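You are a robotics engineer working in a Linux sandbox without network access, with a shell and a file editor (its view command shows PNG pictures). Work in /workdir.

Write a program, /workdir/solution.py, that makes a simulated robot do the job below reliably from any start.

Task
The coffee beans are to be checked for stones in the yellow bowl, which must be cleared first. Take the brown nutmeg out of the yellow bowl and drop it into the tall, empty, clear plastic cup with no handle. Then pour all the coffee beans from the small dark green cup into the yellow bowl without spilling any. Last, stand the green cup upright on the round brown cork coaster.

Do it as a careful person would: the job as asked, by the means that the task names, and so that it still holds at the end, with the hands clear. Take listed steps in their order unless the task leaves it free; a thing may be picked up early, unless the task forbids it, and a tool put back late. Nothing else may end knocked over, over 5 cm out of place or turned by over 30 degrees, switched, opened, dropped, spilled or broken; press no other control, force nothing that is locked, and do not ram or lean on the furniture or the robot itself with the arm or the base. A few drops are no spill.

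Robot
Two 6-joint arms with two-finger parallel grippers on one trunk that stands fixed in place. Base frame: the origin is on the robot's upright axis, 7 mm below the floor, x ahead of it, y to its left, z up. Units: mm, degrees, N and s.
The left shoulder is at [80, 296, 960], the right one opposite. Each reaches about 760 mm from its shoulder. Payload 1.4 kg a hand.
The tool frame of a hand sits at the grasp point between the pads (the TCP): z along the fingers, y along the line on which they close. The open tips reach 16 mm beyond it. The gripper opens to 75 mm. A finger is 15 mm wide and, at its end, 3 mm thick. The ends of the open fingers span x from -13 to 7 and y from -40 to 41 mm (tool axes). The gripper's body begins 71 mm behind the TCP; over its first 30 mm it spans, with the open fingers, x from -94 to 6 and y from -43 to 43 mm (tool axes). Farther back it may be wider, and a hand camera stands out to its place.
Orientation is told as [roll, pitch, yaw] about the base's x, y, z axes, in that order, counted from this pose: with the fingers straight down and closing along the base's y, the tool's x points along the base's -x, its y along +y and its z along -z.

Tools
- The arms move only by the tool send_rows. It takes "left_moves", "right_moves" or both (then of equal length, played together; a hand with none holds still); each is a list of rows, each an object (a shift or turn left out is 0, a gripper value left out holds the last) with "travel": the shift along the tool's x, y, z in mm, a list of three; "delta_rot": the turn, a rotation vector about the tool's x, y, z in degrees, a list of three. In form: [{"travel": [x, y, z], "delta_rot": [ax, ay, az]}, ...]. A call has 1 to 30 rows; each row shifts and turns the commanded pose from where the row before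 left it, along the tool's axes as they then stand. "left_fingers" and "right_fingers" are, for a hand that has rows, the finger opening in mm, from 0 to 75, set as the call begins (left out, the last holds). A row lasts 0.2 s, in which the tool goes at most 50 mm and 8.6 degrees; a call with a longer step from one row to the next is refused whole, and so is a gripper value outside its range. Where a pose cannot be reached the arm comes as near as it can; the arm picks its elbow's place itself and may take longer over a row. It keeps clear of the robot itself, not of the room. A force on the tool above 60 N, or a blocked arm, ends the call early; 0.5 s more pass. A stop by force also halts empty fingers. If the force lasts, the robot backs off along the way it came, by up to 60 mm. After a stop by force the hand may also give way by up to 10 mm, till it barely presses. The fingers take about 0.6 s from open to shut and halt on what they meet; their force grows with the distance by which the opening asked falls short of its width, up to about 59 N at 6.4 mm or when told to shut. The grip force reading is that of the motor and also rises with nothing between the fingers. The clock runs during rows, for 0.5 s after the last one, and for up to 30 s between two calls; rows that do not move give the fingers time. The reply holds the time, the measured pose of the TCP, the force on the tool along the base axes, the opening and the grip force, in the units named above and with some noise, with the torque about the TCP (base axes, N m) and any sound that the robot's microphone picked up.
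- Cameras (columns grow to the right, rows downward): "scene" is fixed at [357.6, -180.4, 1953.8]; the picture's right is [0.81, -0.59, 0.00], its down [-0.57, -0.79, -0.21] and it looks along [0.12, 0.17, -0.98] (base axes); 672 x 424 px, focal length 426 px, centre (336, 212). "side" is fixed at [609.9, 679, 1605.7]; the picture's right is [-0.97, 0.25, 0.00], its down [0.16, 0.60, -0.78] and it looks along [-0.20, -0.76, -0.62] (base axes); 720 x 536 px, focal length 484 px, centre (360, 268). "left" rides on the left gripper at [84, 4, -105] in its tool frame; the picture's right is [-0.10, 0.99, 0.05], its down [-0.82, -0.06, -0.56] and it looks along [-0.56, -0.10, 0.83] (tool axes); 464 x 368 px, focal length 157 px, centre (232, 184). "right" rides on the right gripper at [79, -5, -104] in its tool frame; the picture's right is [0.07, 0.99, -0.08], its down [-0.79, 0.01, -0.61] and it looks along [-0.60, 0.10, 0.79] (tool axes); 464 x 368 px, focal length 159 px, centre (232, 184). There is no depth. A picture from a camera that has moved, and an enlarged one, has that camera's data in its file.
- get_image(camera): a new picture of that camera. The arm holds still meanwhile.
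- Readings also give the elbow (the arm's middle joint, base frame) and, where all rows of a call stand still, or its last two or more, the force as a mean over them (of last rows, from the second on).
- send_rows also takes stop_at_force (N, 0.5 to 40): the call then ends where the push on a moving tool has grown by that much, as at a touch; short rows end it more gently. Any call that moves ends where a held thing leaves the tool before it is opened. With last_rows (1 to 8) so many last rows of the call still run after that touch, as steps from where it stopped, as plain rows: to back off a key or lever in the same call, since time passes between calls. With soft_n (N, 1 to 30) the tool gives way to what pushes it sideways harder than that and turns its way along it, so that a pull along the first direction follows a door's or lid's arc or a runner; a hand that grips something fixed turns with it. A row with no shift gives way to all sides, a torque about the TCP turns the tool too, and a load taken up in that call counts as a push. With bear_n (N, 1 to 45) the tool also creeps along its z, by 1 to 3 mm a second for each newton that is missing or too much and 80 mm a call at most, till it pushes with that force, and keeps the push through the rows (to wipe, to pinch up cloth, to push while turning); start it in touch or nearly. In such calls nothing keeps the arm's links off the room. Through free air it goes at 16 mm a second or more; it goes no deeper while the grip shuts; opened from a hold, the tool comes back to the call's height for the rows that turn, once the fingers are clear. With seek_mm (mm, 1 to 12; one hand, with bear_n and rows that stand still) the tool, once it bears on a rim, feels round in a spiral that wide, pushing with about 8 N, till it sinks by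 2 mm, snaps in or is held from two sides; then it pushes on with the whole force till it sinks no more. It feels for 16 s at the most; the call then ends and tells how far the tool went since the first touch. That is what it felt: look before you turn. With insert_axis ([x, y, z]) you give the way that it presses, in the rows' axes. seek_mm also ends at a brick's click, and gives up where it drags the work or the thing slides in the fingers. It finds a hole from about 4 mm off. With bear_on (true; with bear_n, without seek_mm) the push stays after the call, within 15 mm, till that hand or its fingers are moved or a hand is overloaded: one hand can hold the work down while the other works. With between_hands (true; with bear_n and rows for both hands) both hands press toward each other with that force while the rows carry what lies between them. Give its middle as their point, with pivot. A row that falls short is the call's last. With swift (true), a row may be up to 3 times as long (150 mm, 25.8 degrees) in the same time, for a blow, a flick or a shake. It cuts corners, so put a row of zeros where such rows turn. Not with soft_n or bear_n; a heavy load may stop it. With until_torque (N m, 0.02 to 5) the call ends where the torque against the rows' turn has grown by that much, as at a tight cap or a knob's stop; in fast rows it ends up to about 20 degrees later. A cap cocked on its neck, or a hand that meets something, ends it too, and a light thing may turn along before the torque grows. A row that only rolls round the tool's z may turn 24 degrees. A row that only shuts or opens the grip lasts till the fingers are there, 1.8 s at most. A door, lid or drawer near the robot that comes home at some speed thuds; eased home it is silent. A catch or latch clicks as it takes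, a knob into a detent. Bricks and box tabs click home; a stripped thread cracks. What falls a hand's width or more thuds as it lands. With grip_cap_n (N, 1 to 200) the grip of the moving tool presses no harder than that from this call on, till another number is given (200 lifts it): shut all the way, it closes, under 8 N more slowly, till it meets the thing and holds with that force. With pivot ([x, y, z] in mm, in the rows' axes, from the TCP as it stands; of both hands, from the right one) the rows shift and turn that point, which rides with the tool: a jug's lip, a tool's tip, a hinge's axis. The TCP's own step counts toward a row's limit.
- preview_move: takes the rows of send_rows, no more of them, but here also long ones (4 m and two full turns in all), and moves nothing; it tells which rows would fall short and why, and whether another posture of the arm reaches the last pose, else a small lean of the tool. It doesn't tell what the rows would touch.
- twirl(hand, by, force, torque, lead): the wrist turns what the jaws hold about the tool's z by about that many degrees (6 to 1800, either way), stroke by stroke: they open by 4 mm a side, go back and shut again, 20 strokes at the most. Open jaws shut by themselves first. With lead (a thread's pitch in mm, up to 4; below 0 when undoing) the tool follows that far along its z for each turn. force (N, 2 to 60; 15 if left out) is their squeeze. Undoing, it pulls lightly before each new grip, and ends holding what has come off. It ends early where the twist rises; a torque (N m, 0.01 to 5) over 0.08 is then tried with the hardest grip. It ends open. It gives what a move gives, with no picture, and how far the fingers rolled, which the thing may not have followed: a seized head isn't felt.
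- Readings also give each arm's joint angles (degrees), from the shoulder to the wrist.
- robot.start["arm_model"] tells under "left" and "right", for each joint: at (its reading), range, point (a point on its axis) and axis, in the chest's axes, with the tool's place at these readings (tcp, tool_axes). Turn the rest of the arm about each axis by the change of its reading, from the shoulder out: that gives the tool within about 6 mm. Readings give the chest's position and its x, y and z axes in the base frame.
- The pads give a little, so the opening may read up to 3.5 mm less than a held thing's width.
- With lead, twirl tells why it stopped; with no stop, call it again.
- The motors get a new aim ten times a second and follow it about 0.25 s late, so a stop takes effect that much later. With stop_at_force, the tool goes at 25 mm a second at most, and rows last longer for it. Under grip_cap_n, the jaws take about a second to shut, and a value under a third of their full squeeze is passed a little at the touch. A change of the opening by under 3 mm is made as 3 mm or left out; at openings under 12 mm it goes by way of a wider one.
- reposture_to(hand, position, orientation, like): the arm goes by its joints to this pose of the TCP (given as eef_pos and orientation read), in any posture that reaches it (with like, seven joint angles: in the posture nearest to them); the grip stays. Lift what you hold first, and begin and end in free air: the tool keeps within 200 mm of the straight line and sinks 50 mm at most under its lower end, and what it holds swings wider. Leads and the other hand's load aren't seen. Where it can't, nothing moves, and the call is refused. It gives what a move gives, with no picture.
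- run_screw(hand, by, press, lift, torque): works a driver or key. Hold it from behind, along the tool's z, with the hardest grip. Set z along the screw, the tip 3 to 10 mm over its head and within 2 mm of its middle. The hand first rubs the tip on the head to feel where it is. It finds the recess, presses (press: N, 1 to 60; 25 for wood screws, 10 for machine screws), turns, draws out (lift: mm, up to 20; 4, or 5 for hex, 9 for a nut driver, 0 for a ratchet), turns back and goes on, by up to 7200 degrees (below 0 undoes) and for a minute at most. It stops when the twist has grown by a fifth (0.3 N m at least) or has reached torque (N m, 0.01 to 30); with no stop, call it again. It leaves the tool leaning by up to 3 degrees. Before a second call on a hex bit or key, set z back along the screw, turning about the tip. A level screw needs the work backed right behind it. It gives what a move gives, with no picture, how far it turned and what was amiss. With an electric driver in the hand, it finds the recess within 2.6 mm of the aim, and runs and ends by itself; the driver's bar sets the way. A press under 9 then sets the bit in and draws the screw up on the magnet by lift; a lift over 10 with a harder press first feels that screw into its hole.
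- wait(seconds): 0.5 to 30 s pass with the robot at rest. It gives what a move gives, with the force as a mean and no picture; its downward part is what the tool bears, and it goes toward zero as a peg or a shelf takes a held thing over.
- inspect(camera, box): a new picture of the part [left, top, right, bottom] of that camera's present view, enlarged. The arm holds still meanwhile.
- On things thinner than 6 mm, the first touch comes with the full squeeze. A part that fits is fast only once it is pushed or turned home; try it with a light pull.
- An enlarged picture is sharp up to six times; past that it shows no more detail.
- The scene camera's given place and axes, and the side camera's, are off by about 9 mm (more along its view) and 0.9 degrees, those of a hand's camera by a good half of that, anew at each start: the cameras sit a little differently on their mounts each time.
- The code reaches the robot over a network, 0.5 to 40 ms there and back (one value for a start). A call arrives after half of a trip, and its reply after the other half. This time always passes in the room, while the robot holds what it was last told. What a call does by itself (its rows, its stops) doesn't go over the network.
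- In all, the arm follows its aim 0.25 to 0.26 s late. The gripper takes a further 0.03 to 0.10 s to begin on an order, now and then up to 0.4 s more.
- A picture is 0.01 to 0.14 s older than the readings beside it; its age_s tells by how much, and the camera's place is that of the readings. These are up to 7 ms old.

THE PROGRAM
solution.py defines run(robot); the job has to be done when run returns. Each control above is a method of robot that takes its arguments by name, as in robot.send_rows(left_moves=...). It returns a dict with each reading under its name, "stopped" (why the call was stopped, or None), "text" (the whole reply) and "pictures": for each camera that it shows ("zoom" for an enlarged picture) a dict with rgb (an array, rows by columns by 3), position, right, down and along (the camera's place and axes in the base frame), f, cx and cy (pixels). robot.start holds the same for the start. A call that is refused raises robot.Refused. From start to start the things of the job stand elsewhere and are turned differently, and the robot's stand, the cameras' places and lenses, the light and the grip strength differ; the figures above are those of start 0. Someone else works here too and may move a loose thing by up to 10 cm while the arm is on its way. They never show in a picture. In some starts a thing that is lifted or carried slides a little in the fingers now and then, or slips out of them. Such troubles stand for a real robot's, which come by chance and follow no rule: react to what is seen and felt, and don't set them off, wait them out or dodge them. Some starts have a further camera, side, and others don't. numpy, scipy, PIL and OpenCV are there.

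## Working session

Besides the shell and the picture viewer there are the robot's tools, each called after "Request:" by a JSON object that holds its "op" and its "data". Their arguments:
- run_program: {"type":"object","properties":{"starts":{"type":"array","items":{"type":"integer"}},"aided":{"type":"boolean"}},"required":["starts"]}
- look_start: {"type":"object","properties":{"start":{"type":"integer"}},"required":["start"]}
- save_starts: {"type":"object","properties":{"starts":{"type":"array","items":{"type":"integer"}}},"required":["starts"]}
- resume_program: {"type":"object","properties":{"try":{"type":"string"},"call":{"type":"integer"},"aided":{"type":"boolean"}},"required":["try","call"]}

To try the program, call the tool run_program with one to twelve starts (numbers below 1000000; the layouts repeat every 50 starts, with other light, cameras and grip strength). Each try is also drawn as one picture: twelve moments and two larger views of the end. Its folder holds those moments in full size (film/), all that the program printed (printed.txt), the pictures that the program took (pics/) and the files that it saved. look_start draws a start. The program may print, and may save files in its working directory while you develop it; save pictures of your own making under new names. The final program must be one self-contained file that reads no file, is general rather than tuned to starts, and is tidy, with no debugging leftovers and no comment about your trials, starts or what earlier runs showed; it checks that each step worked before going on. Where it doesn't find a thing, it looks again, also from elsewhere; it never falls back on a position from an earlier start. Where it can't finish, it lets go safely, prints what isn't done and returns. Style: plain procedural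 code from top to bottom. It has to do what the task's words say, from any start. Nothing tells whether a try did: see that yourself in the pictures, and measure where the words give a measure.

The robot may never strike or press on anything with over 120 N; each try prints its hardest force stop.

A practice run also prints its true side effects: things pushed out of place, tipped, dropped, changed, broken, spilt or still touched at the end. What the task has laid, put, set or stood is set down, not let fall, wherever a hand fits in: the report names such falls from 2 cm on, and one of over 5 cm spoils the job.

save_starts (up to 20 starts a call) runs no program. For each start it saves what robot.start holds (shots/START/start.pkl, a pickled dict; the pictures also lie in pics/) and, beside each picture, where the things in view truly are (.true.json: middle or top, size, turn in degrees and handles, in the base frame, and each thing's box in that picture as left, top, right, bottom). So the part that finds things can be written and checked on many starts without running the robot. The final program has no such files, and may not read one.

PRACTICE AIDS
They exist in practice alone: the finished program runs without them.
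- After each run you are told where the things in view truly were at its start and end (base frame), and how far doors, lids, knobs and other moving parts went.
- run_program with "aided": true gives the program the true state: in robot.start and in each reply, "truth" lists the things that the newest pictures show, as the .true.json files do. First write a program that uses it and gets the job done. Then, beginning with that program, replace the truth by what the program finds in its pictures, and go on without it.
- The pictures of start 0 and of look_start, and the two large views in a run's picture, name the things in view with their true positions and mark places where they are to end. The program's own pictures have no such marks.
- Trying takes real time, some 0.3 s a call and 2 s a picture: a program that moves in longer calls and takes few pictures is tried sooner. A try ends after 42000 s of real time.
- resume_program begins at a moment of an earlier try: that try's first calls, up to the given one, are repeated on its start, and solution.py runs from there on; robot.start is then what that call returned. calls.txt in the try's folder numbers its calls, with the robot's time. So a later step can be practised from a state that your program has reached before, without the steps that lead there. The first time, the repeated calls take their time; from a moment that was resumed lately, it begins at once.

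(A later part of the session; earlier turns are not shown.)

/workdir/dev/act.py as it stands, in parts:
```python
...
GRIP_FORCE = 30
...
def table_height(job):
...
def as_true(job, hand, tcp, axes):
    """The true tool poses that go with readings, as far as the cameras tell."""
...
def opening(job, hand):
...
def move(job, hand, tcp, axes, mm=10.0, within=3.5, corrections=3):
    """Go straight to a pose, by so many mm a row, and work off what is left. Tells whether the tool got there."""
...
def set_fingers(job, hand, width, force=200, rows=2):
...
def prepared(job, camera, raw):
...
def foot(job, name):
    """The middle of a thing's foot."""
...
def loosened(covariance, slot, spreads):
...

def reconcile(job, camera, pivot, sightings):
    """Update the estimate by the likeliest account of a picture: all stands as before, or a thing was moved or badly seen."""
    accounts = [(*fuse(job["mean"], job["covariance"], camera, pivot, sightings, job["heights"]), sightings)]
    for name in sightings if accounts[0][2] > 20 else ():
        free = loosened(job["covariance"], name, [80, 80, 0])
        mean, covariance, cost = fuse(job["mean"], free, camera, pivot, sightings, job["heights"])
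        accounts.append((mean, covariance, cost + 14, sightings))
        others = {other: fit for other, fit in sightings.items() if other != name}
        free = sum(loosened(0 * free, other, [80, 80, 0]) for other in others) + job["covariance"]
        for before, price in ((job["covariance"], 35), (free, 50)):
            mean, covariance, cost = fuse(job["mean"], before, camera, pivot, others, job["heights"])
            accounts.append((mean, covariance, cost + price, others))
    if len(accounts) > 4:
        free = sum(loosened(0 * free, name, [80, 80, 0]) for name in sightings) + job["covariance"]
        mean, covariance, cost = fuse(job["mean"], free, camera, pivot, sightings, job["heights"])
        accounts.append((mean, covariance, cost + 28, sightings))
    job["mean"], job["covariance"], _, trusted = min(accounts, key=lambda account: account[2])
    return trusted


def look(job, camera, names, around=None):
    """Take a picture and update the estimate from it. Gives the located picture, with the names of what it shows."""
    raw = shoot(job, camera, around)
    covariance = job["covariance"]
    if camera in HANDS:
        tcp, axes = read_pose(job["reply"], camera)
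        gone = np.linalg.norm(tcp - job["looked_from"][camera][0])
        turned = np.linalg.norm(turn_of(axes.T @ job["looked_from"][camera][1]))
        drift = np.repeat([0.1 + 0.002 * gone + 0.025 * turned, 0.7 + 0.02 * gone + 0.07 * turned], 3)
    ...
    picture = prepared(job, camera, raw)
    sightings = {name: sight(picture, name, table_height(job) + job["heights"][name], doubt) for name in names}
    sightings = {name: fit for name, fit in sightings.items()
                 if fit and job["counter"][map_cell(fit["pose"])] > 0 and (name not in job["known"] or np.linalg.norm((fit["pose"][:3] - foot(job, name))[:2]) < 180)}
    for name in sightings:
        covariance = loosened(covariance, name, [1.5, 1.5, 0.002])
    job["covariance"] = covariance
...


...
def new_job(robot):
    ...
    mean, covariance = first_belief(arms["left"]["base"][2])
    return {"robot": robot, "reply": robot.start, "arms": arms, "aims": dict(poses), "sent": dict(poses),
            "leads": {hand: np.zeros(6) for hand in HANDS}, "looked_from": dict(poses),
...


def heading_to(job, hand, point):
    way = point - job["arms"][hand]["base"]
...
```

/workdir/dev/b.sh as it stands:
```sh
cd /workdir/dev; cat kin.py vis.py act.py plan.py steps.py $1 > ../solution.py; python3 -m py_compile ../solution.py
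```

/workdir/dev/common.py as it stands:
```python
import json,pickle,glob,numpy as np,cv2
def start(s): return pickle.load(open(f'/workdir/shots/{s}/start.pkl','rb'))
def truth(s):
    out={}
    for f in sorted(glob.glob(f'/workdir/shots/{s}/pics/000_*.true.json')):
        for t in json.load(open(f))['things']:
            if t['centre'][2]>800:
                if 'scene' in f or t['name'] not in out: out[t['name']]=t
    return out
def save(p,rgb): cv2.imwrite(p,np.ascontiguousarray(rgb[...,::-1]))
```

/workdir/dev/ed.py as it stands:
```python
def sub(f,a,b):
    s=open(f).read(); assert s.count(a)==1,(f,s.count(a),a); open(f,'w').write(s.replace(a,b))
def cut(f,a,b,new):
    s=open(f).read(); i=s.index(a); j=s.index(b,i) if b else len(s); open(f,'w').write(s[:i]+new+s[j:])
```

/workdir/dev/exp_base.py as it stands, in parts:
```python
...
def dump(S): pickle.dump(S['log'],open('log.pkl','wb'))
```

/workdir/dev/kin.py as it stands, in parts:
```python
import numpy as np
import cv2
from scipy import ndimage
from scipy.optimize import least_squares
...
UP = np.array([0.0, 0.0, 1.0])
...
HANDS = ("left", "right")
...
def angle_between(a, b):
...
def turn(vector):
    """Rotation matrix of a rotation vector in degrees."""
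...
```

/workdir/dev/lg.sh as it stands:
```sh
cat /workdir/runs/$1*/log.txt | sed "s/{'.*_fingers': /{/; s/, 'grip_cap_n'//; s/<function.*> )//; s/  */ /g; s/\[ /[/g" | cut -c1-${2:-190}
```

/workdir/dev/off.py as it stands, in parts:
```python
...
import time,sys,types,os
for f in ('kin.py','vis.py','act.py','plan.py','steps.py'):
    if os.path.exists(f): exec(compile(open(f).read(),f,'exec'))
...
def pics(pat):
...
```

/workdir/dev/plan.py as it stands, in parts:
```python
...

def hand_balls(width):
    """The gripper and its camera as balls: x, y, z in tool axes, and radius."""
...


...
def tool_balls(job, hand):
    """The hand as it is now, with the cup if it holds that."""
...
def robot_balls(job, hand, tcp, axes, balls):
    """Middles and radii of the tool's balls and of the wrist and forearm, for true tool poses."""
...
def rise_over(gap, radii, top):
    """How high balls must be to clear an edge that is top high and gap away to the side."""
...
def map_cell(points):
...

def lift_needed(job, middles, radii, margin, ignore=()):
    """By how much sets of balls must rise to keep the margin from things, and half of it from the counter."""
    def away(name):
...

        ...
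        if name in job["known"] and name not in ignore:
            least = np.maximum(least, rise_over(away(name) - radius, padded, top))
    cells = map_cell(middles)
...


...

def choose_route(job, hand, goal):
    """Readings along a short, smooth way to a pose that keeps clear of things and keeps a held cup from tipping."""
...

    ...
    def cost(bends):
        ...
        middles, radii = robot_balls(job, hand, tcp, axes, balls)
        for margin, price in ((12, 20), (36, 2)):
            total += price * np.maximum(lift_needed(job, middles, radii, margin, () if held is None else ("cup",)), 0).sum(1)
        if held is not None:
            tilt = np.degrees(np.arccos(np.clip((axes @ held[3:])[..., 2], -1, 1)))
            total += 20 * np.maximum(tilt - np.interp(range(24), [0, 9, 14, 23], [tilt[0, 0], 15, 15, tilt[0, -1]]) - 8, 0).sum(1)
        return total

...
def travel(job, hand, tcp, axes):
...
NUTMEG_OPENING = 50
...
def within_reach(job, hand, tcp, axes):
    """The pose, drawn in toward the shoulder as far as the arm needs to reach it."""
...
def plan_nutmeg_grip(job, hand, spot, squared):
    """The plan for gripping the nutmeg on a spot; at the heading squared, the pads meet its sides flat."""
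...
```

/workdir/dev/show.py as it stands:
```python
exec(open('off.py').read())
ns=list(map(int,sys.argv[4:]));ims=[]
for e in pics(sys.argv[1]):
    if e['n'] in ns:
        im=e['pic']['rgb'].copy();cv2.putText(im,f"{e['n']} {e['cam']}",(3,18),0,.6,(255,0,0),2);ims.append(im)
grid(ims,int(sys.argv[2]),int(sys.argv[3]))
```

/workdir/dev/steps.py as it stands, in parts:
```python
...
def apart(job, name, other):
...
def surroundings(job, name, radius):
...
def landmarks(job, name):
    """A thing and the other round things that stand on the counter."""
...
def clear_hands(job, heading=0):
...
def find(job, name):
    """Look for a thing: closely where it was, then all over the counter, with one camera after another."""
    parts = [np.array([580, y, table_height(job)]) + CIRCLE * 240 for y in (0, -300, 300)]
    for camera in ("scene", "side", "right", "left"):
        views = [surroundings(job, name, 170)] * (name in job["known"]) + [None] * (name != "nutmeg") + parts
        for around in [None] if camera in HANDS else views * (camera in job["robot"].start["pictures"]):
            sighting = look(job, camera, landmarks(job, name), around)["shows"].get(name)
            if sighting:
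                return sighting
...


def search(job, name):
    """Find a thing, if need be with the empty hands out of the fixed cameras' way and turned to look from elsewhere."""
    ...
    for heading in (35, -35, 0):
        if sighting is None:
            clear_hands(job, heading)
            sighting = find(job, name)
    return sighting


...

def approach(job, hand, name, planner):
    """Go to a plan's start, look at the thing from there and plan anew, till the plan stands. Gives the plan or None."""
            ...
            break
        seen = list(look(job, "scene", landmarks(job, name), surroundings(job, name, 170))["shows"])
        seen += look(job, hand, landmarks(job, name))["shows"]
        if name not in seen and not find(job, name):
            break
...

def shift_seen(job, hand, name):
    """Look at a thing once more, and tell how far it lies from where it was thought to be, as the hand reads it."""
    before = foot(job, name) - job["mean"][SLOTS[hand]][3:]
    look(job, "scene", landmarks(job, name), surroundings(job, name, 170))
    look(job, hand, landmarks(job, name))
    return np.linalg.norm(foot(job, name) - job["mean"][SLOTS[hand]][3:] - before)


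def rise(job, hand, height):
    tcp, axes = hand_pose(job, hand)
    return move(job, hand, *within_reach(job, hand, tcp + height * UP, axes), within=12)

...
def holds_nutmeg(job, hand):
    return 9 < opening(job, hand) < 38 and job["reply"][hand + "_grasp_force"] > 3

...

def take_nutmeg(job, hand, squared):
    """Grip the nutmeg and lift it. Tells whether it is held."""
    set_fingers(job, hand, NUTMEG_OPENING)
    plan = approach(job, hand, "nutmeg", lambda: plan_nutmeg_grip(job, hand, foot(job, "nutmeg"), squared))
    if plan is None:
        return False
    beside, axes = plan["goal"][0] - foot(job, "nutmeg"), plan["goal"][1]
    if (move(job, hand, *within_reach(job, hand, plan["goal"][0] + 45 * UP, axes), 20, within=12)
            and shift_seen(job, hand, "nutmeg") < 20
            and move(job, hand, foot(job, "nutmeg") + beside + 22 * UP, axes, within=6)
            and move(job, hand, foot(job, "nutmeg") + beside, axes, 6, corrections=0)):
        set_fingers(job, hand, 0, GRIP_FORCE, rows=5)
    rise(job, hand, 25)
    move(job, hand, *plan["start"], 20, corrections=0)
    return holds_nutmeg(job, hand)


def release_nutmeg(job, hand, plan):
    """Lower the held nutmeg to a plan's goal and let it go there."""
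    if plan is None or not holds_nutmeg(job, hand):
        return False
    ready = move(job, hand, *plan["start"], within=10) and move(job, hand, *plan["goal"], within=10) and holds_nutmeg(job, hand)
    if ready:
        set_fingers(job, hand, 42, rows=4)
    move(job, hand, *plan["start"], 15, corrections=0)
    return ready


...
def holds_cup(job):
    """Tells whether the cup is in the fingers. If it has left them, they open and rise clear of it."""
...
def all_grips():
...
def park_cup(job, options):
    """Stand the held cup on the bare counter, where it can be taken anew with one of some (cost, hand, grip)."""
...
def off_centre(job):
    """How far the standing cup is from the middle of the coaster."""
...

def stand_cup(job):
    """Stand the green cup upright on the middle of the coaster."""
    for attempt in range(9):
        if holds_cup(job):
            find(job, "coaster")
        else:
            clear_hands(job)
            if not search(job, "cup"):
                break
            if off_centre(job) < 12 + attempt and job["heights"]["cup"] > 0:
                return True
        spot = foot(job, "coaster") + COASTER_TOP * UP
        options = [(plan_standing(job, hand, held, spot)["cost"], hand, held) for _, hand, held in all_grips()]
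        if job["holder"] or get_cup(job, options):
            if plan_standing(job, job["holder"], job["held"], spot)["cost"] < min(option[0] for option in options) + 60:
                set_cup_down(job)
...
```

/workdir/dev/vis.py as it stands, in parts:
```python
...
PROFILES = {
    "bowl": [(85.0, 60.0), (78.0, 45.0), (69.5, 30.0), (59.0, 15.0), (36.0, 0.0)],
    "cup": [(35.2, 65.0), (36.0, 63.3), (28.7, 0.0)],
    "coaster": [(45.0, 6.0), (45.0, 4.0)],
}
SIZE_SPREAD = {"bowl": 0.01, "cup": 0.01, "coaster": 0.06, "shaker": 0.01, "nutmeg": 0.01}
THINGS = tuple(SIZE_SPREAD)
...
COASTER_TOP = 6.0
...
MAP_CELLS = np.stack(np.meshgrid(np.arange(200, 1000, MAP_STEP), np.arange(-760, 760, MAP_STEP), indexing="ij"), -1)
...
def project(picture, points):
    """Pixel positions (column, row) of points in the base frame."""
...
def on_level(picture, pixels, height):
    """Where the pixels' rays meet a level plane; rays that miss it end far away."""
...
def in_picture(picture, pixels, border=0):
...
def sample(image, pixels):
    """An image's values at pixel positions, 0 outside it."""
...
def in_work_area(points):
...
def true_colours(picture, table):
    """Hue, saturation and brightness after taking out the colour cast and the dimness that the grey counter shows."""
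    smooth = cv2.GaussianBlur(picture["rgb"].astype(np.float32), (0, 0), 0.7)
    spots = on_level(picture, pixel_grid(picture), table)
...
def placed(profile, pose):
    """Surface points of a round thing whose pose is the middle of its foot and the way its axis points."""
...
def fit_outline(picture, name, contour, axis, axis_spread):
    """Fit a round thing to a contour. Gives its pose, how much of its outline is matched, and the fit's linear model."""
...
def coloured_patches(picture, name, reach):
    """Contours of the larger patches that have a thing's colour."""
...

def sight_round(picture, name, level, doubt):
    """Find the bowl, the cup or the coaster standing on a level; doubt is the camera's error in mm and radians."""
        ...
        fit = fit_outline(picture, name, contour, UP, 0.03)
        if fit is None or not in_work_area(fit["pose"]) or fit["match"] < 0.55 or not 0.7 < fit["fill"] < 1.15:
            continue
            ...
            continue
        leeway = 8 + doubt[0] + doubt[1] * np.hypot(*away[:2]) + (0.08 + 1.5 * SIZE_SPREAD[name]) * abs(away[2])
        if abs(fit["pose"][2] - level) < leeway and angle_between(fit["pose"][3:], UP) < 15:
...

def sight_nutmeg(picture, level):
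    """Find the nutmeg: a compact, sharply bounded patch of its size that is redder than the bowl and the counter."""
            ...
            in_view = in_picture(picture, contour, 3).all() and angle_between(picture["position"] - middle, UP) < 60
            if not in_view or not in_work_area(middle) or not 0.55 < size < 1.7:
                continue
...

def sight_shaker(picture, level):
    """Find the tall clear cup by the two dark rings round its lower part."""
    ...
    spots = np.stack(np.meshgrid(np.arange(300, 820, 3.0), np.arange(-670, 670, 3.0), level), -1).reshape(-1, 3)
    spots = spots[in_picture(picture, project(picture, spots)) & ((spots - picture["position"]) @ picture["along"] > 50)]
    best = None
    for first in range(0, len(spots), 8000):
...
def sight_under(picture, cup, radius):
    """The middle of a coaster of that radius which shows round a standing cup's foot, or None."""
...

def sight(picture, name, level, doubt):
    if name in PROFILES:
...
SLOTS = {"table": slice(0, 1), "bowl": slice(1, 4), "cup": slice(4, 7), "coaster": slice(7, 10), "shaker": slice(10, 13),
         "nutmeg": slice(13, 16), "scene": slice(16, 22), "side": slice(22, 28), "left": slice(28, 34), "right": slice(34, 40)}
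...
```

```bash
cd /workdir/dev && sh lg.sh 022_start1013 210 | grep -v travel | sed -n '1,/^#38/p' | grep -v " n2 "; python3 show.py 022_start1013 3 440 3 23 26 27 30 31
```

```text
#1 l t3 n10 [270 300 1099] e [0 0 -1] q [0 -21 95 80 90 0] F 3 w 75.0 
#2 r t5 n10 [270 -299 1098] e [0 1 -2] q [0 -22 95 80 90 0] F 5 w 75.0 
#3 LOOK scene bowl(0.98)[563.4 5.2]x0.998 cup(0.82)[539.9 159.2]x0.998 coaster(0.97)[582.2 280.1]x1.016 z 877.2 err [0.3 -0.2 0. -0.1 -0. 5.2] [17]
#4 LOOK scene shaker(0.85)[507.4 -227.2]x1.000 bowl(0.98)[567.2 7.6]x0.999 cup(0.82)[543.7 162.4]x0.997 coaster(0.97)[586.4 283.8]x1.021 z 876.4 err [0.4 -0.3 -0. -0.2 -0. 7. ] [16]
 == find (shaker) -> . 0.4s
#9 l t10 n5 [270 300 1099] e [0 0 -1] q [4 -28 101 73 98 11] F 2 w 74.8 
 == calibrate_mount (left) -> None 0.4s
#14 LOOK left bowl(0.98)[576.4 2.7]x0.997 cup(0.93)[553.6 158.3]x0.996 coaster(0.97)[596.4 280.4]x1.021 z 873.3 err [0.5 4. 0.5 -5.7 3.2 4.2] [22, 22, 14, 14, 22, 13, 11, 22, 19, 17, 20]
 == calibrate_mount (right) -> None 0.1s
#19 LOOK right bowl(0.93)[579.2 6.5]x0.998 cup(0.95)[555.8 161.8]x0.995 z 872.5 err [-0.6 -0.1 -1.4 -2.1 -3.4 1.4] [15]
#20 LOOK scene shaker(0.85)[519.3 -228.5]x1.000 bowl(0.98)[579.7 7.1]x0.998 cup(0.84)[556.3 162.5]x0.993 coaster(0.97)[599.4 284.9]x1.025 z 872.5 err [0.5 -0.7 -0. 3.5 -1.1 5.8] [16]
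 == survey () -> True 2.1s
#21 LOOK scene bowl(0.99)[580.7 7.3]x0.998 cup(0.97)[556. 162.6]x0.994 coaster(0.95)[600.6 284.1]x1.019 z 873.0 err [0.4 -0.7 -0. 3. -0.8 4.5] [14]
 == find (bowl) -> . 0.2s
#22 LOOK scene nutmeg(0.92)[579.4 7.5]x1.000 bowl(0.99)[580.1 7.2]x0.998 z 873.0 err [0.4 -0.7 -0. 3.4 -0.6 4.8] [3]
#23 LOOK scene shaker(0.71)[518.4 -228.9]x1.000 bowl(0.99)[579.4 7.1]x0.998 z 873.0 err [0.4 -0.6 -0. 3.6 -0.5 4.9] [4]
 == find (shaker) -> . 0.3s
#25 r t24 n24 [564 2 1004] e [1 -1 1] q [36 50 35 54 113 25] F 3 w 49.8 
#26 LOOK scene bowl(0.91)[587.7 26.5]x0.999 cup(0.93)[555. 162.6]x0.995 coaster(0.98)[600.4 284.2]x1.015 z 873.2 err [0.5 -0.7 -0. 3.2 -1. 4.1] [86, 15, 11, 11, 86, 78, 7, 86, 83, 11, 14]
#27 LOOK right nutmeg(0.87)[581.8 22.5]x1.000 bowl(0.65)[586.9 25.6]x0.997 cup(0.98)[554.3 161.6]x0.996 z 872.9 err [-1.2 0.3 -1.5 -1.1 1. 2.7] [30, 14, 14, 14, 25, 16, 5, 29, 22, 8, 14]
 == approach (right,nutmeg,f) -> {cost:36.74,goal:([576.7 21.9 896. ],arr),start:([547. 3.4 1006. ],arr)} 0.9s
#28 r t26 n4 [578 17 953] e [5 -1 15] q [35 57 33 50 107 21] F 3 w 49.8 
#29 r t27 n1 [574 19 941] e [2 -1 13] q [35 55 39 46 107 21] F 4 w 49.8 
#30 LOOK scene bowl(1.00)[619.5 82.3]x0.997 coaster(1.03)[599.7 282.6]x1.012 z 873.0 err [0.4 -0.7 -0.1 3. -1.1 2.8] [608, 8, 4, 4, 608, 604, 5, 8]
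#31 LOOK right cup(0.58)[551. 179.3]x0.997 z 873.3 err [-1.4 0.2 -1.6 -1.1 1.4 0.9] [24, 7, 0, 0]
 == shift_seen (right,nutmeg) -> 2.32 0.5s
#33 r t30 n4 [582 22 906] e [4 2 11] q [34 56 45 39 106 22] F 9 w 49.8 
#34 r t33 n5 [592 32 930] e [15 11 35] q [34 55 45 36 104 23] F 4 w 11.2 0 
#35 r t35 n7 [586 26 942] e [-7 -6 -14] q [34 56 38 44 104 23] F 9 w 10.0 
#36 r t36 n1 [585 27 944] e [-7 -6 -21] q [34 60 31 49 104 23] F 5 w 9.8 
#37 r t37 n4 [540 -4 985] e [-8 -6 -20] q [35 52 32 62 106 21] F 13 w 9.8 
 == take_nutmeg (right,87.38) -> True 1.4s
#38 LOOK scene z 873.3 err [0.4 -0.7 -0.1 3.2 -1. 2. ] []
```

View /workdir/dev/m.png

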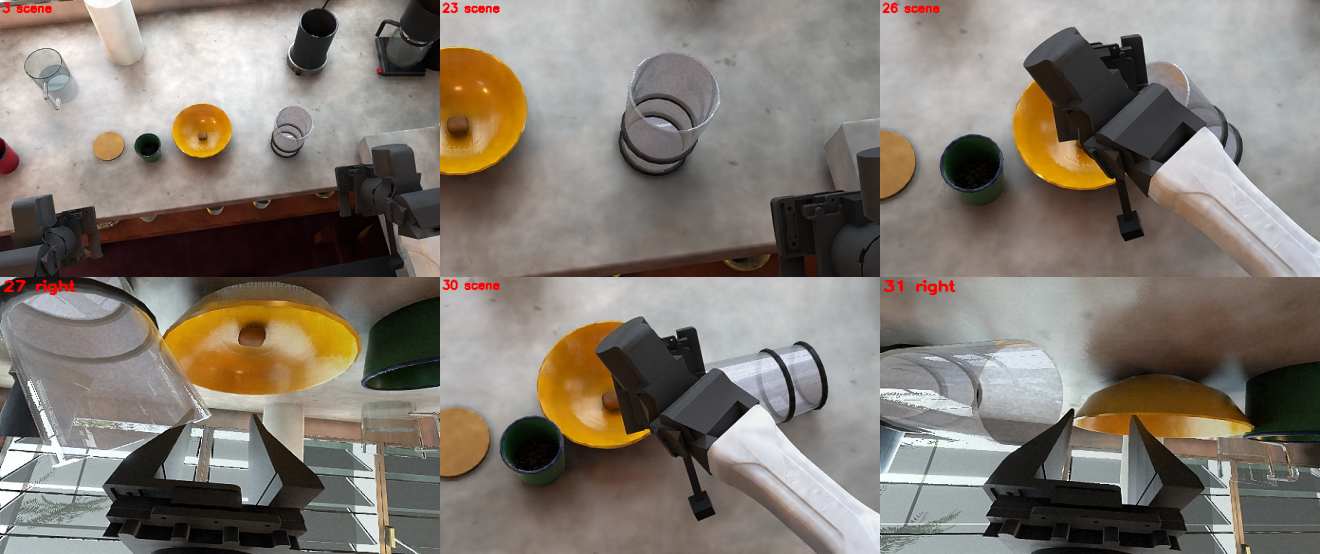

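```bash
cd /workdir/dev && cat > t17.py <<'E'
exec(open('off.py').read())
run,n=sys.argv[1],int(sys.argv[2])
job=[e for e in pics(run) if e['n']<n][-1]['job']
R=pickle.load(open(glob.glob(f'/workdir/runs/{run}*/rows.pkl')[0],'rb'))
r=[r for r in R if r['n']==n][0];h=r['h'];p,A=[q for q in R if q['n']<n and q['h']==h][-1]['aim']
for row in r['rows']:
    p=p+A@row['travel'];A=A@turn(row['delta_rot']);t,a=as_true(job,h,p,A)
    m,rad=robot_balls(job,h,t,a,hand_balls(50));s=foot(job,'shaker')
    gap=np.hypot(np.maximum(np.hypot(*(m-s)[:,:2].T)-50,0),np.maximum(m[:,2]-s[2]-151,0))-rad
    print(t.round(),'low',round((m[:,2]-rad).min()-s[2]),'gap',round(gap.min()),gap.argmin(),'d',round(np.linalg.norm(t-s-75*UP)),end=' | ')
E
python3 t17.py 022_start1013 25; echo; for r in 021_start1003 022_start1020 022_start1021; do sh lg.sh $r 100 | grep -E "shaker\(| n[12][0-9] |take_nut" | head -12; echo; done; python3 show.py 021_start1003 4 330 23 26 27 30; cp m.png m1.png; python3 show.py 022_start1021 4 330 38 39 47 49; python3 -c "
import cv2,numpy as np
cv2.imwrite('m.png',np.vstack([cv2.imread('m1.png'),cv2.imread('m.png')]))"
```

```text
[ 272. -302. 1103.] low 214 gap 202 0 d 301 | [ 278. -299. 1103.] low 214 gap 197 0 d 296 | [ 286. -294. 1103.] low 214 gap 189 0 d 288 | [ 297. -287. 1103.] low 214 gap 178 0 d 277 | [ 310. -277. 1102.] low 213 gap 164 0 d 264 | [ 325. -265. 1100.] low 211 gap 149 0 d 250 | [ 341. -250. 1097.] low 208 gap 134 0 d 233 | [ 358. -233. 1093.] low 203 gap 117 7 d 217 | [ 376. -214. 1088.] low 198 gap 97 7 d 201 | [ 394. -193. 1081.] low 191 gap 78 7 d 186 | [ 412. -172. 1073.] low 183 gap 61 7 d 174 | [ 430. -150. 1064.] low 174 gap 50 7 d 166 | [ 448. -129. 1055.] low 165 gap 46 7 d 162 | [ 467. -108. 1046.] low 156 gap 50 7 d 164 | [ 484.  -89. 1037.]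 low 148 gap 62 7 d 170 | [ 501.  -70. 1029.] low 140 gap 75 8 d 179 | [ 516.  -53. 1022.] low 134 gap 86 10 d 191 | [ 529.  -38. 1016.] low 128 gap 96 10 d 202 | [ 539.  -26. 1012.] low 124 gap 105 10 d 213 | [ 548.  -16. 1008.] low 121 gap 114 10 d 223 | [ 554.   -8. 1006.] low 118 gap 122 10 d 231 | [ 558.   -2. 1004.] low 117 gap 127 10 d 237 | [ 561.    1. 1003.] low 116 gap 131 10 d 240 | [ 562.    3. 1003.] low 116 gap 132 10 d 241 | 
#1 l t3 n10 [270 299 1100] e [0 -1 0] q [0 -22 95 80 90 0] F 3 w 74.9 
#2 r t5 n10 [270 -301 1099] e [0 -1 -1] q [0 -22 95 80 90 0] F 3 w 74.9 
#4 LOOK scene shaker(0.76)[541.3 -256.9]x1.000 bowl(0.98)[566.8 -92.1]x1.003 cup(0.94)[650.7 74.1]x0
#20 LOOK scene shaker(0.76)[565.5 -258.6]x1.000 bowl(0.98)[588.8 -94.4]x1.001 cup(0.95)[671.8 72.3]x
#23 LOOK scene shaker(0.74)[563.1 -256.4]x1.000 bowl(0.97)[587.2 -92.1]x0.999 z 881.7 err [0.5 -0.2 
#25 r t25 n23 [581 -97 1019] e [4 1 2] q [24 49 30 64 101 13] F 13 w 49.9 
 == take_nutmeg (right,3.80) -> True 1.0s
#36 LOOK scene shaker(0.70)[641.4 -267.9]x1.000 bowl(0.72)[583.5 -91.3]x0.996 z 882.5 err [0.7 0.1 0
#37 r t38 n14 [634 -276 1094] e [0 -1 1] q [5 29 61 31 100 7] F 5 w 26.4 
#38 LOOK scene shaker(0.69)[640.6 -268.1]x1.000 bowl(1.03)[582.5 -91.4]x0.995 z 882.7 err [0.7 0.3 0
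#44 r t49 n20 [271 -300 1100] e [1 0 0] q [0 -21 94 80 90 0] F 1 w 41.5 
#45 LOOK scene shaker(0.69)[641.2 -268. ]x1.000 z 882.7 err [0.7 0.3 0.4 10.8 -4.3 -3.5] [0]

#1 l t3 n10 [271 299 1100] e [1 -2 0] q [0 -21 95 80 90 0] F 2 w 75.0 
#2 r t6 n14 [270 -301 1099] e [0 -1 -1] q [0 -22 95 80 90 0] F 4 w 75.0 
#4 LOOK scene shaker(0.79)[440.8 -278.1]x1.000 bowl(0.98)[571.5 -90.2]x0.997 cup(0.82)[481.8 42.9]x0
#15 LOOK scene shaker(0.81)[449.8 -292.3]x1.000 bowl(0.98)[583.6 -102.1]x0.995 cup(0.86)[492.4 33.3]
#18 LOOK scene shaker(0.67)[449.9 -291.6]x1.000 bowl(1.03)[583.9 -101.6]x0.997 z 869.4 err [-0.4 -0.
#20 r t20 n20 [570 -109 999] e [3 1 0] q [22 48 36 64 96 10] F 8 w 49.9 
 == take_nutmeg (right,5.53) -> True 1.1s
#31 LOOK scene shaker(0.60)[495.3 -318.8]x1.000 bowl(0.61)[582.8 -102.6]x0.995 z 870.2 err [-0.3 -0.
#32 r t34 n14 [494 -332 1074] e [1 1 -2] q [-2 17 68 60 97 8] F 8 w 26.2 
#33 LOOK scene shaker(0.73)[495.1 -319. ]x1.000 bowl(1.03)[582.8 -102.9]x0.995 z 870.2 err [-0.3 -0.
#39 r t43 n13 [271 -300 1098] e [1 0 -2] q [0 -22 95 79 90 0] F 3 w 42.1 
#40 LOOK scene shaker(0.75)[494.7 -318.9]x1.000 z 870.6 err [-0.3 -0.5 -0.5 0.7 -4.6 5.9] [0]

#1 l t3 n10 [268 300 1100] e [-2 0 -1] q [0 -22 95 80 90 0] F 3 w 75.0 
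#2 r t5 n10 [271 -299 1100] e [1 1 0] q [0 -21 94 80 90 0] F 4 w 75.0 
#4 LOOK scene shaker(0.57)[567.9 -241.8]x1.000 bowl(0.98)[557.6 -68. ]x1.001 cup(0.89)[566.8 202.8]x
#15 LOOK scene shaker(0.54)[581. -229.4]x1.000 bowl(0.98)[571.6 -54.4]x0.999 cup(0.88)[580.3 217.7]x
#18 LOOK scene shaker(0.59)[576.4 -228.8]x1.000 bowl(0.97)[569.5 -53.9]x1.000 z 880.6 err [1.3 0.5 0
#20 r t19 n21 [551 -61 1015] e [2 1 -3] q [28 46 36 64 100 14] F 8 w 49.8 
 == take_nutmeg (right,5.55) -> True 2.6s
#47 LOOK left shaker(0.60)[534.4 -313. ]x1.000 bowl(0.85)[557.8 -59.2]x1.001 cup(0.97)[568.4 211.5]x
#48 r t39 n15 [530 -314 1092] e [-2 0 -3] q [1 23 56 62 100 14] F 7 w 24.0 
#49 LOOK scene shaker(0.63)[550.8 -332.8]x0.999 bowl(0.87)[558.3 -58.8]x1.001 z 880.2 err [1.4 1.1 -
#50 LOOK right shaker(0.60)[551.2 -334.3]x0.999 z 879.9 err [-0.1 0.4 -0.3 -1.5 6.8 -7.5] [1]
#55 r t50 n16 [270 -299 1100] e [0 1 0] q [0 -22 95 80 90 0] F 3 w 42.0 
```

View /workdir/dev/m.png

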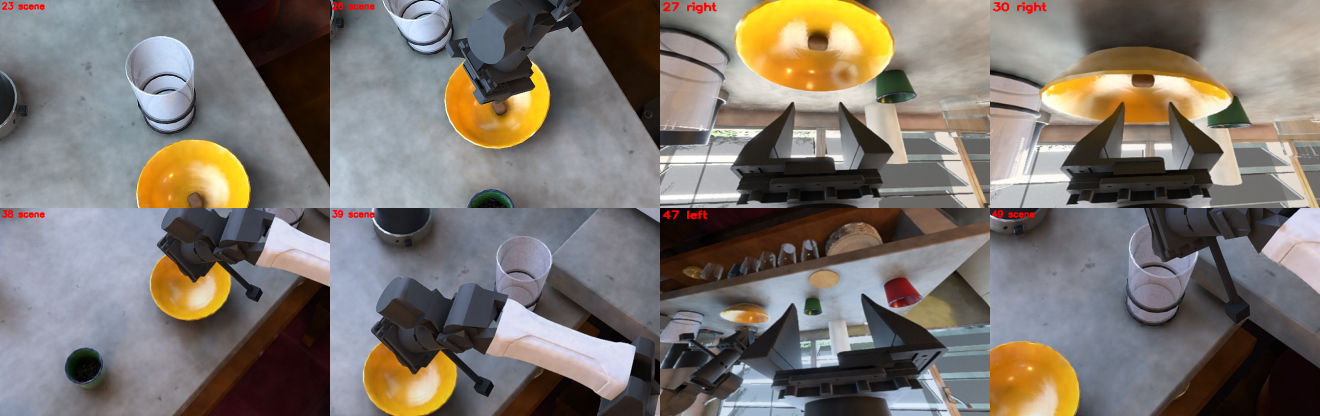

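```bash
cd /workdir/dev && sh lg.sh 022_start1011 200 | grep -E "coaster\(" | cut -c1-150 | tail -4; sh lg.sh 022_start1011 120 | sed -n '/^#124/,/^#139/p' | sed 's/ err .*//'; python3 show.py 022_start1011 3 440 124 125 129 135 137 138; cat t9.py; grep -h -B1 "== take_nutmeg.*True" ../runs/0*/log.txt | grep -o " w [0-9]*" | sort | uniq -c | tr '\n' ' '
```

```text
#3 LOOK scene bowl(0.99)[649.3 -98.4]x1.000 cup(0.80)[663.5 74.6]x0.999 coaster(0.98)[324.3 540.4]x0.869 z 876.0 err [0.3 0.3 0. -0.1 -0. 7.8] [30, 30
#4 LOOK scene shaker(0.82)[508.7 -288.1]x1.000 bowl(0.99)[645.2 -97.2]x1.000 cup(0.80)[659.4 75.8]x0.998 coaster(1.06)[319.6 542.6]x0.851 z 875.1 err 
#124 LOOK scene z 876.7
#125 LOOK scene bowl(0.98)[644.6 -92.6]x0.995 z 876.7
#126 LOOK scene bowl(0.99)[644.7 -92.6]x0.995 z 876.6
#127 LOOK scene bowl(0.99)[644.7 -92.6]x0.995 z 876.6
#128 LOOK scene bowl(0.98)[644.6 -92.8]x0.995 z 876.6
#129 LOOK side z 876.6
#130 LOOK side bowl(0.88)[643.7 -92.4]x0.995 z 876.9
#131 LOOK side bowl(0.86)[643.1 -92.3]x0.994 z 876.9
#132 LOOK side bowl(0.91)[642.6 -92.2]x0.994 z 877.0
#133 LOOK side bowl(0.86)[642.2 -91.9]x0.994 z 877.1
#134 LOOK right bowl(1.27)[642.7 -92.4]x0.994 z 877.1
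#135 LOOK left z 877.1
 == find (coaster) -> None 2.3s
#136 l t160 n27 [259 475 987] e [1 0 -2] q [-8 -4 124 66 132 -82] F 2 w 69.0 
 == travel (left,[251.9 479.1 977.7],arr) -> True 0.3s
#137 LOOK scene z 877.1
#138 LOOK left z 877.1
#139 LOOK scene z 877.1
exec(open('off.py').read())
name=sys.argv[2]
for e in pics(sys.argv[1]):
    if e['n']!=int(sys.argv[3]): continue
    job=e['job'];p=prepared(job,e['cam'],e['pic']);z=table_height(job);im=p['rgb'].copy();im[p['hidden']]//=2
    for c in coloured_patches(p,name,z):
        f=fit_outline(p,name,c,UP,.03);print(len(c),f and (f['match'],f['fill'],f['pose'][:3]-foot(job,name),f['pose'][3:]*57));im[c[:,1],c[:,0]]=(0,0,255)
        if f: cv2.polylines(im,[cv2.convexHull(project(p,placed(PROFILES[name],f['pose'])).round().astype(np.int32))],True,(255,0,0))
    save('m.png',im)
      2  w 23      13  w 24       7  w 25      13  w 26       5  w 27       1  w 28       1  w 29       2  w 33       1  w 9 
```

View /workdir/dev/m.png

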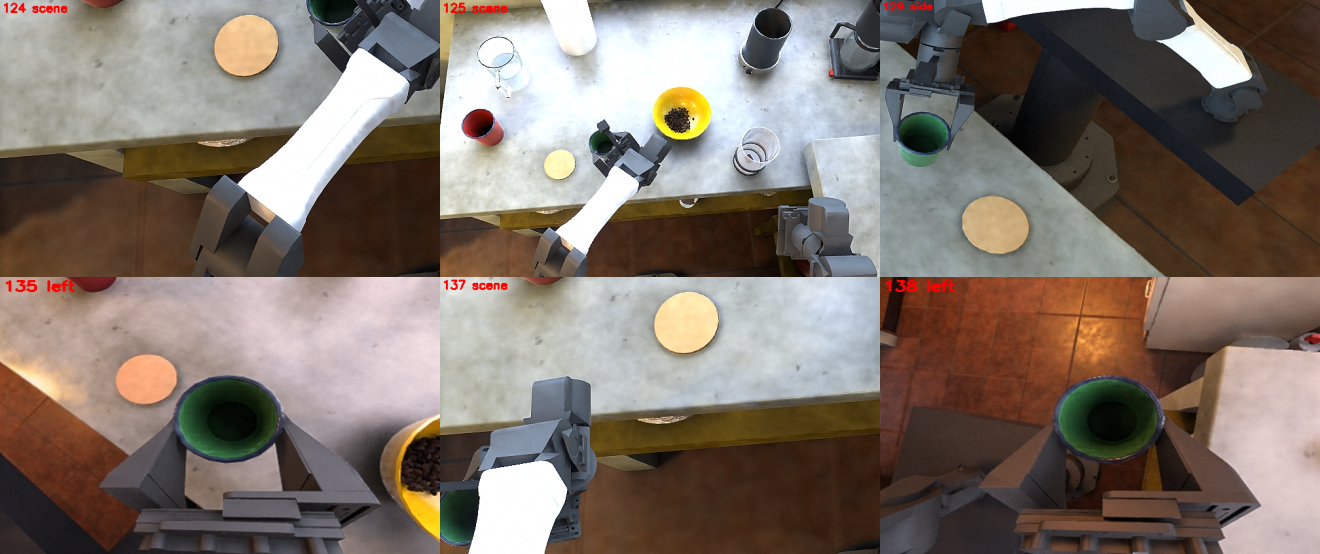

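```bash
cd /workdir/dev && python3 - <<'E'
from ed import *
sub('vis.py','def sight_round(picture, name, level, doubt):','def sight_round(picture, name, level, allowed, doubt):')
sub('vis.py','''if fit is None or not in_work_area(fit["pose"]) or''','''if fit is None or not allowed(fit["pose"]) or''')
sub('vis.py','''        leeway = 8 + doubt[0]''','''        beside = project(picture, placed([(56.0, 0.0)], fit["pose"]))
        if name == "coaster" and np.percentile(sample(picture["hsv"][..., 1] * ~picture["hidden"], beside), 30) > 0.3:
            continue  # a tan patch with no grey counter round it is a gleam on the floor
        leeway = 8 + doubt[0]''')
sub('vis.py','def sight_nutmeg(picture, level):','def sight_nutmeg(picture, level, allowed):')
sub('vis.py','not in_work_area(middle)','not allowed(middle)')
sub('vis.py','def sight_shaker(picture, level):','def sight_shaker(picture, level, allowed):')
sub('vis.py','''    spots = spots[in_picture(picture, project(picture, spots)) & ((spots - picture["position"]) @ picture["along"] > 50)]
''','''    spots = spots[allowed(spots) & in_picture(picture, project(picture, spots)) & ((spots - picture["position"]) @ picture["along"] > 50)]
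''')
cut('vis.py','def sight(picture','\n\n# -----','''def sight(picture, name, level, allowed, doubt):
    """Find a thing on a level, among the places that the function allowed accepts."""
    if name in PROFILES:
        return sight_round(picture, name, level, allowed, doubt)
    return sight_nutmeg(picture, level, allowed) if name == "nutmeg" else sight_shaker(picture, level, allowed)
''')
cut('act.py','    sightings = {name: sight(','    for name in sightings:\n        covariance','''    sightings = {name: sight(picture, name, foot(job, name)[2], partial(may_stand, job, name), doubt) for name in names}
    sightings = {name: fit for name, fit in sightings.items() if fit}
''')
sub('act.py','''def reconcile(job''','''def may_stand(job, name, points):
    """Tells for points whether they are on the counter and near enough to where a thing was last seen."""
    leeway = 160 + 3 * np.sqrt(np.diag(job["covariance"])[SLOTS[name]][0])
    near = np.linalg.norm(points[..., :2] - foot(job, name)[:2], axis=-1) < leeway
    return near & in_work_area(points) & (job["counter"][map_cell(points)] > 0)


def reconcile(job''')
sub('kin.py','import numpy as np\nimport cv2\n','from functools import partial\n\nimport cv2\nimport numpy as np\n')
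sub('steps.py','''        if sighting is None:
            clear_hands(job, heading)
''','''        if sighting is None:
            job["covariance"] = loosened(job["covariance"], name, [200, 200, SIZE_SPREAD[name]])
            clear_hands(job, heading)
''')
E
cat reg.py; cat > t18.py <<'E'
exec(open('off.py').read())
from multiprocessing import Pool
def f(d):
    out=[]
    for e in pics(d.split('/')[-1]):
        job=e['job']
        if 'shaker' not in job['known'] or e['n']>160: continue
        if e['cam'] in HANDS and e['pic']['f']>200: continue
        p=prepared(job,e['cam'],e['pic']);s=sight_shaker(p,table_height(job),partial(may_stand,job,'shaker'))
        out.append((e['run'][-4:],e['n'],e['cam'],s and round(s['match'],2),s and round(np.linalg.norm(s['pose'][:3]-foot(job,'shaker'))),round(angle_between(p['position']-(s['pose'][:3] if s else foot(job,'shaker')),UP))))
    return out
R=sum(Pool().map(f,sorted(glob.glob('/workdir/runs/02[12]*'))),[]);pickle.dump(R,open('t18.pkl','wb'))
for cam in(('scene','side'),HANDS):
    r=[x for x in R if x[2] in cam and x[0] not in('1013','1003','1020','1021')];good=[x for x in r if x[3] and x[4]<25];bad=[x for x in r if x[3] and x[4]>=25]
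    print(cam,len(r),len(good),len(bad),np.percentile([x[3]*100 for x in good],[5,25,50]),[x for x in bad if x[5]<62][:25])
print([x for x in R if x[0]=='1013' and x[1]<32])
E
OMP_NUM_THREADS=1 python3 t18.py | sed "s/np.float32//g; s/'//g; s/, /,/g"
```

```text
exec(open('off.py').read())
from multiprocessing import Pool
cv2.setNumThreads(0)
def one(e):
    job=e['job'];p=prepared(job,e['cam'],e['pic']);z=table_height(job);out={}
    for name in PROFILES:
        if name=='cup' and job['holder']: continue
        f=sight_round(p,name,z+job['heights'][name],(25,.05))
        if f: out[(e['run'],e['n'],e['cam'],name)]=np.r_[(f['pose'][:2]-e['truth'][NM[name]]['centre'][:2]),f['pose'][2]-z,angle_between(f['pose'][3:],UP),f['match']]
    return out
E=list(pics(sys.argv[1]));R={}
for o in Pool(4).map(one,E,8): R.update(o)
old=pickle.load(open('reg.pkl','rb')) if os.path.exists('reg.pkl') and len(sys.argv)<3 else None
if old is None: pickle.dump(R,open('reg.pkl','wb'))
for nm,D in (('new',R),('old',old or {})):
  for name in PROFILES:
    for cams in (('scene','side'),HANDS):
        A=np.array([v for k,v in D.items() if k[3]==name and k[2] in cams])
        if len(A): print(nm,name,cams[0],len(A),np.percentile(np.abs(A),50,axis=0),np.percentile(np.abs(A),95,axis=0),np.abs(A).max(0))
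if old:
    print('lost',[(k[0][-3:],)+k[1:] for k in old if k not in R]);print('won',[(k[0][-3:],)+k[1:]+(R[k].round().tolist(),) for k in R if k not in old])
(scene,side) 460 206 1 [45.2 60.  66. ] [(1009,50,side,(0.8),30,55)]
(left,right) 210 26 13 [47.2 54.  67.5] [(1001,19,right,(0.49),54,59),(1002,14,right,(0.44),31,51),(1005,19,right,(0.51),30,49),(1014,14,right,(0.85),33,49),(1017,14,right,(0.61),64,53),(1022,14,right,(0.46),51,53),(1023,75,left,(0.49),48,54),(1024,19,right,(0.59),75,60)]
[(1013,14,left,None,None,67),(1013,19,right,(0.82),11,53),(1013,20,scene,(0.85),0,24),(1013,21,scene,(0.55),1,24),(1013,22,scene,None,None,24),(1013,23,scene,(0.71),0,24),(1013,26,scene,None,None,24),(1013,27,right,None,None,58),(1013,30,scene,None,None,24),(1013,31,right,None,None,69)]
```

```bash
cd /workdir/dev && python3 - <<'E'
from ed import *
sub('plan.py','''def lift_needed(job, middles, radii, margin, ignore=()):
    """By how much sets of balls must rise to keep the margin from things, and half of it from the counter."""''','''def lift_needed(job, middles, radii, margin, ignore=(), stray=0):
    """By how much sets of balls must rise to keep half the margin from the counter, and all of it from things that may stray so far."""''')
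sub('plan.py','rise_over(away(name) - radius, padded, top)','rise_over(away(name) - radius - stray, padded, top)')
sub('plan.py','''        for margin, price in ((12, 20), (36, 2)):
            total += price * np.maximum(lift_needed(job, middles, radii, margin, () if held is None else ("cup",)), 0).sum(1)
''','''        ignore = () if held is None else ("cup",)
        for margin, price in ((12, 20), (36, 2)):
            total += price * np.maximum(lift_needed(job, middles, radii, margin, ignore), 0).sum(1)
        total += 2 * midway_excess(lift_needed(job, middles, radii, 16, ignore, STRAY), 0)
''')
sub('plan.py','''            total += 20 * np.maximum(tilt - np.interp(range(24), [0, 9, 14, 23], [tilt[0, 0], 15, 15, tilt[0, -1]]) - 8, 0).sum(1)
''','''            total += 20 * midway_excess(tilt, 15, 8)
''')
sub('plan.py','''def choose_route(job''','''def midway_excess(values, limit, leeway=0):
    """How much a value along some routes exceeds a limit; toward a route's ends, the limit gives way to the values there."""
    first, last = np.maximum(values[0, [0, -1]], limit)
    limits = np.interp(np.linspace(0, 1, values.shape[1]), [0, 0.4, 0.6, 1], [first, min(first, last), min(first, last), last])
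    return np.maximum(values - limits - leeway, 0).sum(1)


def choose_route(job''')
sub('plan.py','''def hand_balls(width):''','''STRAY = 100  # how far a loose thing may be moved while the arm is on its way


def hand_balls(width):''')
sub('steps.py','''        seen = list(look(job, "scene", landmarks(job, name), surroundings(job, name, 170))["shows"])
        seen += look(job, hand, landmarks(job, name))["shows"]
        if name not in seen and not find(job, name):''','''        if name not in look_closely(job, hand, name) and not find(job, name):''')
sub('steps.py','''def approach(job''','''def look_closely(job, hand, name):
    """Look at a thing and its neighbours, from above and from a hand. Gives the names of what was seen."""
    neighbours = landmarks(job, name) + ["shaker"] * (name != "shaker")
    seen = list(look(job, "scene", neighbours, surroundings(job, name, 170))["shows"])
    return seen + list(look(job, hand, landmarks(job, name))["shows"])


def approach(job''')
cut('steps.py','def shift_seen','def rise(','''def shift_seen(job, hand, name):
    """Look at a thing once more, and tell how far it or a neighbour lies from where it was thought to be, as the hand reads it."""
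    def places():
        return np.array([foot(job, thing) for thing in (name, "bowl", "shaker")]) - job["mean"][SLOTS[hand]][3:]

    before = places()
    look_closely(job, hand, name)
    return np.linalg.norm(places() - before, axis=1).max()


''')
cut('steps.py','def take_nutmeg','def release_nutmeg','''def take_nutmeg(job, hand, squared):
    """Grip the nutmeg and lift it. Tells whether it is held."""
    def planner():
        return plan_nutmeg_grip(job, hand, foot(job, "nutmeg"), squared)

    set_fingers(job, hand, NUTMEG_OPENING)
    tcp, axes = planner()["start"]
    lift = lift_needed(job, *robot_balls(job, hand, tcp, axes, tool_balls(job, hand)), 16, stray=STRAY)
    if lift > 0 and travel(job, hand, *within_reach(job, hand, tcp + lift * UP, axes)):
        find(job, "shaker")
    plan = approach(job, hand, "nutmeg", planner)
    if plan is None:
        return False
    beside, axes = plan["goal"][0] - foot(job, "nutmeg"), plan["goal"][1]
    if (move(job, hand, *within_reach(job, hand, plan["goal"][0] + 45 * UP, axes), 20, within=12)
            and shift_seen(job, hand, "nutmeg") < 20
            and move(job, hand, foot(job, "nutmeg") + beside + 22 * UP, axes, within=6)
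            and move(job, hand, foot(job, "nutmeg") + beside, axes, 6, corrections=0)):
        set_fingers(job, hand, 0, GRIP_FORCE, rows=5)
        if not holds_nutmeg(job, hand):
            set_fingers(job, hand, NUTMEG_OPENING)
    rise(job, hand, 25)
    move(job, hand, *plan["start"], 20, corrections=0)
    return holds_nutmeg(job, hand)


''')
sub('steps.py','return 9 < opening(job, hand) < 38','return 15 < opening(job, hand) < 38')
cut('steps.py','def stand_cup','        spot = foot(job, "coaster") + COASTER_TOP * UP\n        options','''def stand_cup(job):
    """Stand the green cup upright on the middle of the coaster."""
    for attempt in range(9):
        if not holds_cup(job):
            clear_hands(job)
            if not search(job, "cup"):
                break
            offset = off_centre(job)
            if offset < 12 + attempt:
                return True
        if (job["holder"] or offset > 70) and not search(job, "coaster"):
            if job["holder"] and park_cup(job, all_grips()):
                continue
            break
''')
E
sed -n '/^def off_centre/,/^def let_go/p' steps.py
```

```text
def off_centre(job):
    """How far the standing cup is from the middle of the coaster."""
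    for camera in [camera for camera in ("scene", "side") if camera in job["robot"].start["pictures"]]:
        picture = look(job, camera, landmarks(job, "cup"), surroundings(job, "cup", 130))
        if "cup" in picture["shows"]:
            middle = sight_under(picture, foot(job, "cup"), PROFILES["coaster"][0][0] * job["mean"][SLOTS["coaster"]][2])
            if middle is not None:
                job["mean"][SLOTS["coaster"]][:2] = middle[:2]
                break
    return apart(job, "cup", "coaster")


def stand_cup(job):
    """Stand the green cup upright on the middle of the coaster."""
    for attempt in range(9):
        if not holds_cup(job):
            clear_hands(job)
            if not search(job, "cup"):
                break
            offset = off_centre(job)
            if offset < 12 + attempt:
                return True
        if (job["holder"] or offset > 70) and not search(job, "coaster"):
            if job["holder"] and park_cup(job, all_grips()):
                continue
            break
        spot = foot(job, "coaster") + COASTER_TOP * UP
        options = [(plan_standing(job, hand, held, spot)["cost"], hand, held) for _, hand, held in all_grips()]
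        if job["holder"] or get_cup(job, options):
            if plan_standing(job, job["holder"], job["held"], spot)["cost"] < min(option[0] for option in options) + 60:
                set_cup_down(job)
            else:
                park_cup(job, options)
    return False


def let_go(job):
```

```bash
cd /workdir/dev && python3 - <<'E'
from ed import *
cut('steps.py','def off_centre','        spot = foot(job, "coaster") + COASTER_TOP * UP\n        options','''def off_centre(job):
    """How far the standing cup is from the middle of the coaster, which may show under it or elsewhere."""
    radius = PROFILES["coaster"][0][0] * job["mean"][SLOTS["coaster"]][2]
    for camera in job["fixed"]:
        picture = look(job, camera, landmarks(job, "cup"), surroundings(job, "cup", 130))
        middle = sight_under(picture, foot(job, "cup"), radius) if "cup" in picture["shows"] else None
        if middle is not None:
            job["mean"][SLOTS["coaster"]][:2] = middle[:2]
            break
    if middle is None or apart(job, "cup", "coaster") > 60:
        find(job, "coaster")
    return apart(job, "cup", "coaster")


def stand_cup(job):
    """Stand the green cup upright on the middle of the coaster."""
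    for attempt in range(9):
        if holds_cup(job) and not search(job, "coaster"):
            park_cup(job, all_grips())
        if not holds_cup(job):
            clear_hands(job)
            if not search(job, "cup"):
                break
            if off_centre(job) < 12 + attempt and job["heights"]["cup"] > 0:
                return True
''')
sub('steps.py','''[camera for camera in ("scene", "side") if camera in job["robot"].start["pictures"]]''','job["fixed"]')
cut('steps.py','''    for camera in ("scene", "side", "right", "left"):''','''            sighting = look(job, camera, landmarks''','''    views = [surroundings(job, name, 170)] * (name in job["known"]) + [None] * (name != "nutmeg") + parts
    for camera in job["fixed"] + ["right", "left"]:
        for around in [None] if camera in HANDS else views:
''')
cut('act.py','''    return {"robot": robot''','def heading_to','''    return {"robot": robot, "reply": robot.start, "fixed": [camera for camera in ("scene", "side") if camera in robot.start["pictures"]],
            "arms": arms, "aims": dict(poses), "sent": dict(poses), "leads": {hand: np.zeros(6) for hand in HANDS},
            "looked_from": dict(poses), "mounts": {hand: np.zeros(3) for hand in HANDS},
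            "mean": mean, "covariance": covariance, "heights": dict.fromkeys(THINGS, 0.0), "known": set(),
            "clutter": [], "counter": np.ones(MAP_CELLS.shape[:2]), "holder": None, "held": None}


''')
E
cat > t19.py <<'E'
# first scene picture of every run and saved start: are the things found where the run ended up believing / truth
exec(open('off.py').read())
from multiprocessing import Pool
def f(d):
    out=[]
    for e in pics(d.split('/')[-1]):
        job=e['job']
        if e['n']>160: continue
        p=prepared(job,e['cam'],e['pic'])
        for c in coloured_patches(p,'coaster',0):
            if not in_work_area(on_level(p,c,table_height(job))).any(): continue
            fit=fit_outline(p,'coaster',c,UP,.03)
            if fit and fit['match']>.55 and .7<fit['fill']<1.15 and in_work_area(fit['pose']) and abs(fit['pose'][2]-table_height(job))<40+.17*(p['position'][2]-fit['pose'][2]):
                v=np.percentile(sample(p["hsv"][...,1]*~p["hidden"],project(p,placed([(56.,0.)],fit['pose']))),30)
                out.append((e['run'][-4:],e['n'],e['cam'],on_level(p,project(p,fit['pose'][:3]),table_height(job))[:2],v))
    m=np.median([o[3] for o in out],0)
    return [o[:3]+(round(np.linalg.norm(o[3]-m)),round(float(o[4]),2)) for o in out]
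R=sum(Pool().map(f,sorted(glob.glob('/workdir/runs/02[12]*'))),[])
g=[x for x in R if x[3]<70];print(len(g),sorted(g,key=lambda x:-x[4])[:5]);print([x for x in R if x[3]>=70])
E
OMP_NUM_THREADS=1 python3 t19.py | sed "s/'//g; s/, /,/g"; sh b.sh harness.py
```

```text
510 [(1021,100,scene,2,0.14),(1022,77,left,5,0.13),(1006,9,left,23,0.12),(1009,24,right,24,0.11),(1014,46,left,11,0.11)]
[(1005,19,right,120,0.04),(1006,8,left,160,0.0),(1006,19,right,98,0.19),(1011,3,scene,320,0.0),(1011,4,scene,332,0.0),(1011,135,left,215,0.2),(1013,52,scene,376,0.0),(1013,55,scene,373,0.0),(1017,82,left,223,0.0),(1020,14,right,74,0.07),(1021,103,left,225,0.0),(1022,14,right,457,0.0),(1022,77,left,287,0.16),(1022,105,left,270,0.23),(1023,6,left,145,0.0),(1023,8,left,146,0.03),(1023,11,left,154,0.05),(1023,13,left,154,0.03),(1023,14,left,142,0.02),(1023,19,right,109,0.03),(1024,6,left,290,0.16),(1024,27,right,133,0.04)]
```

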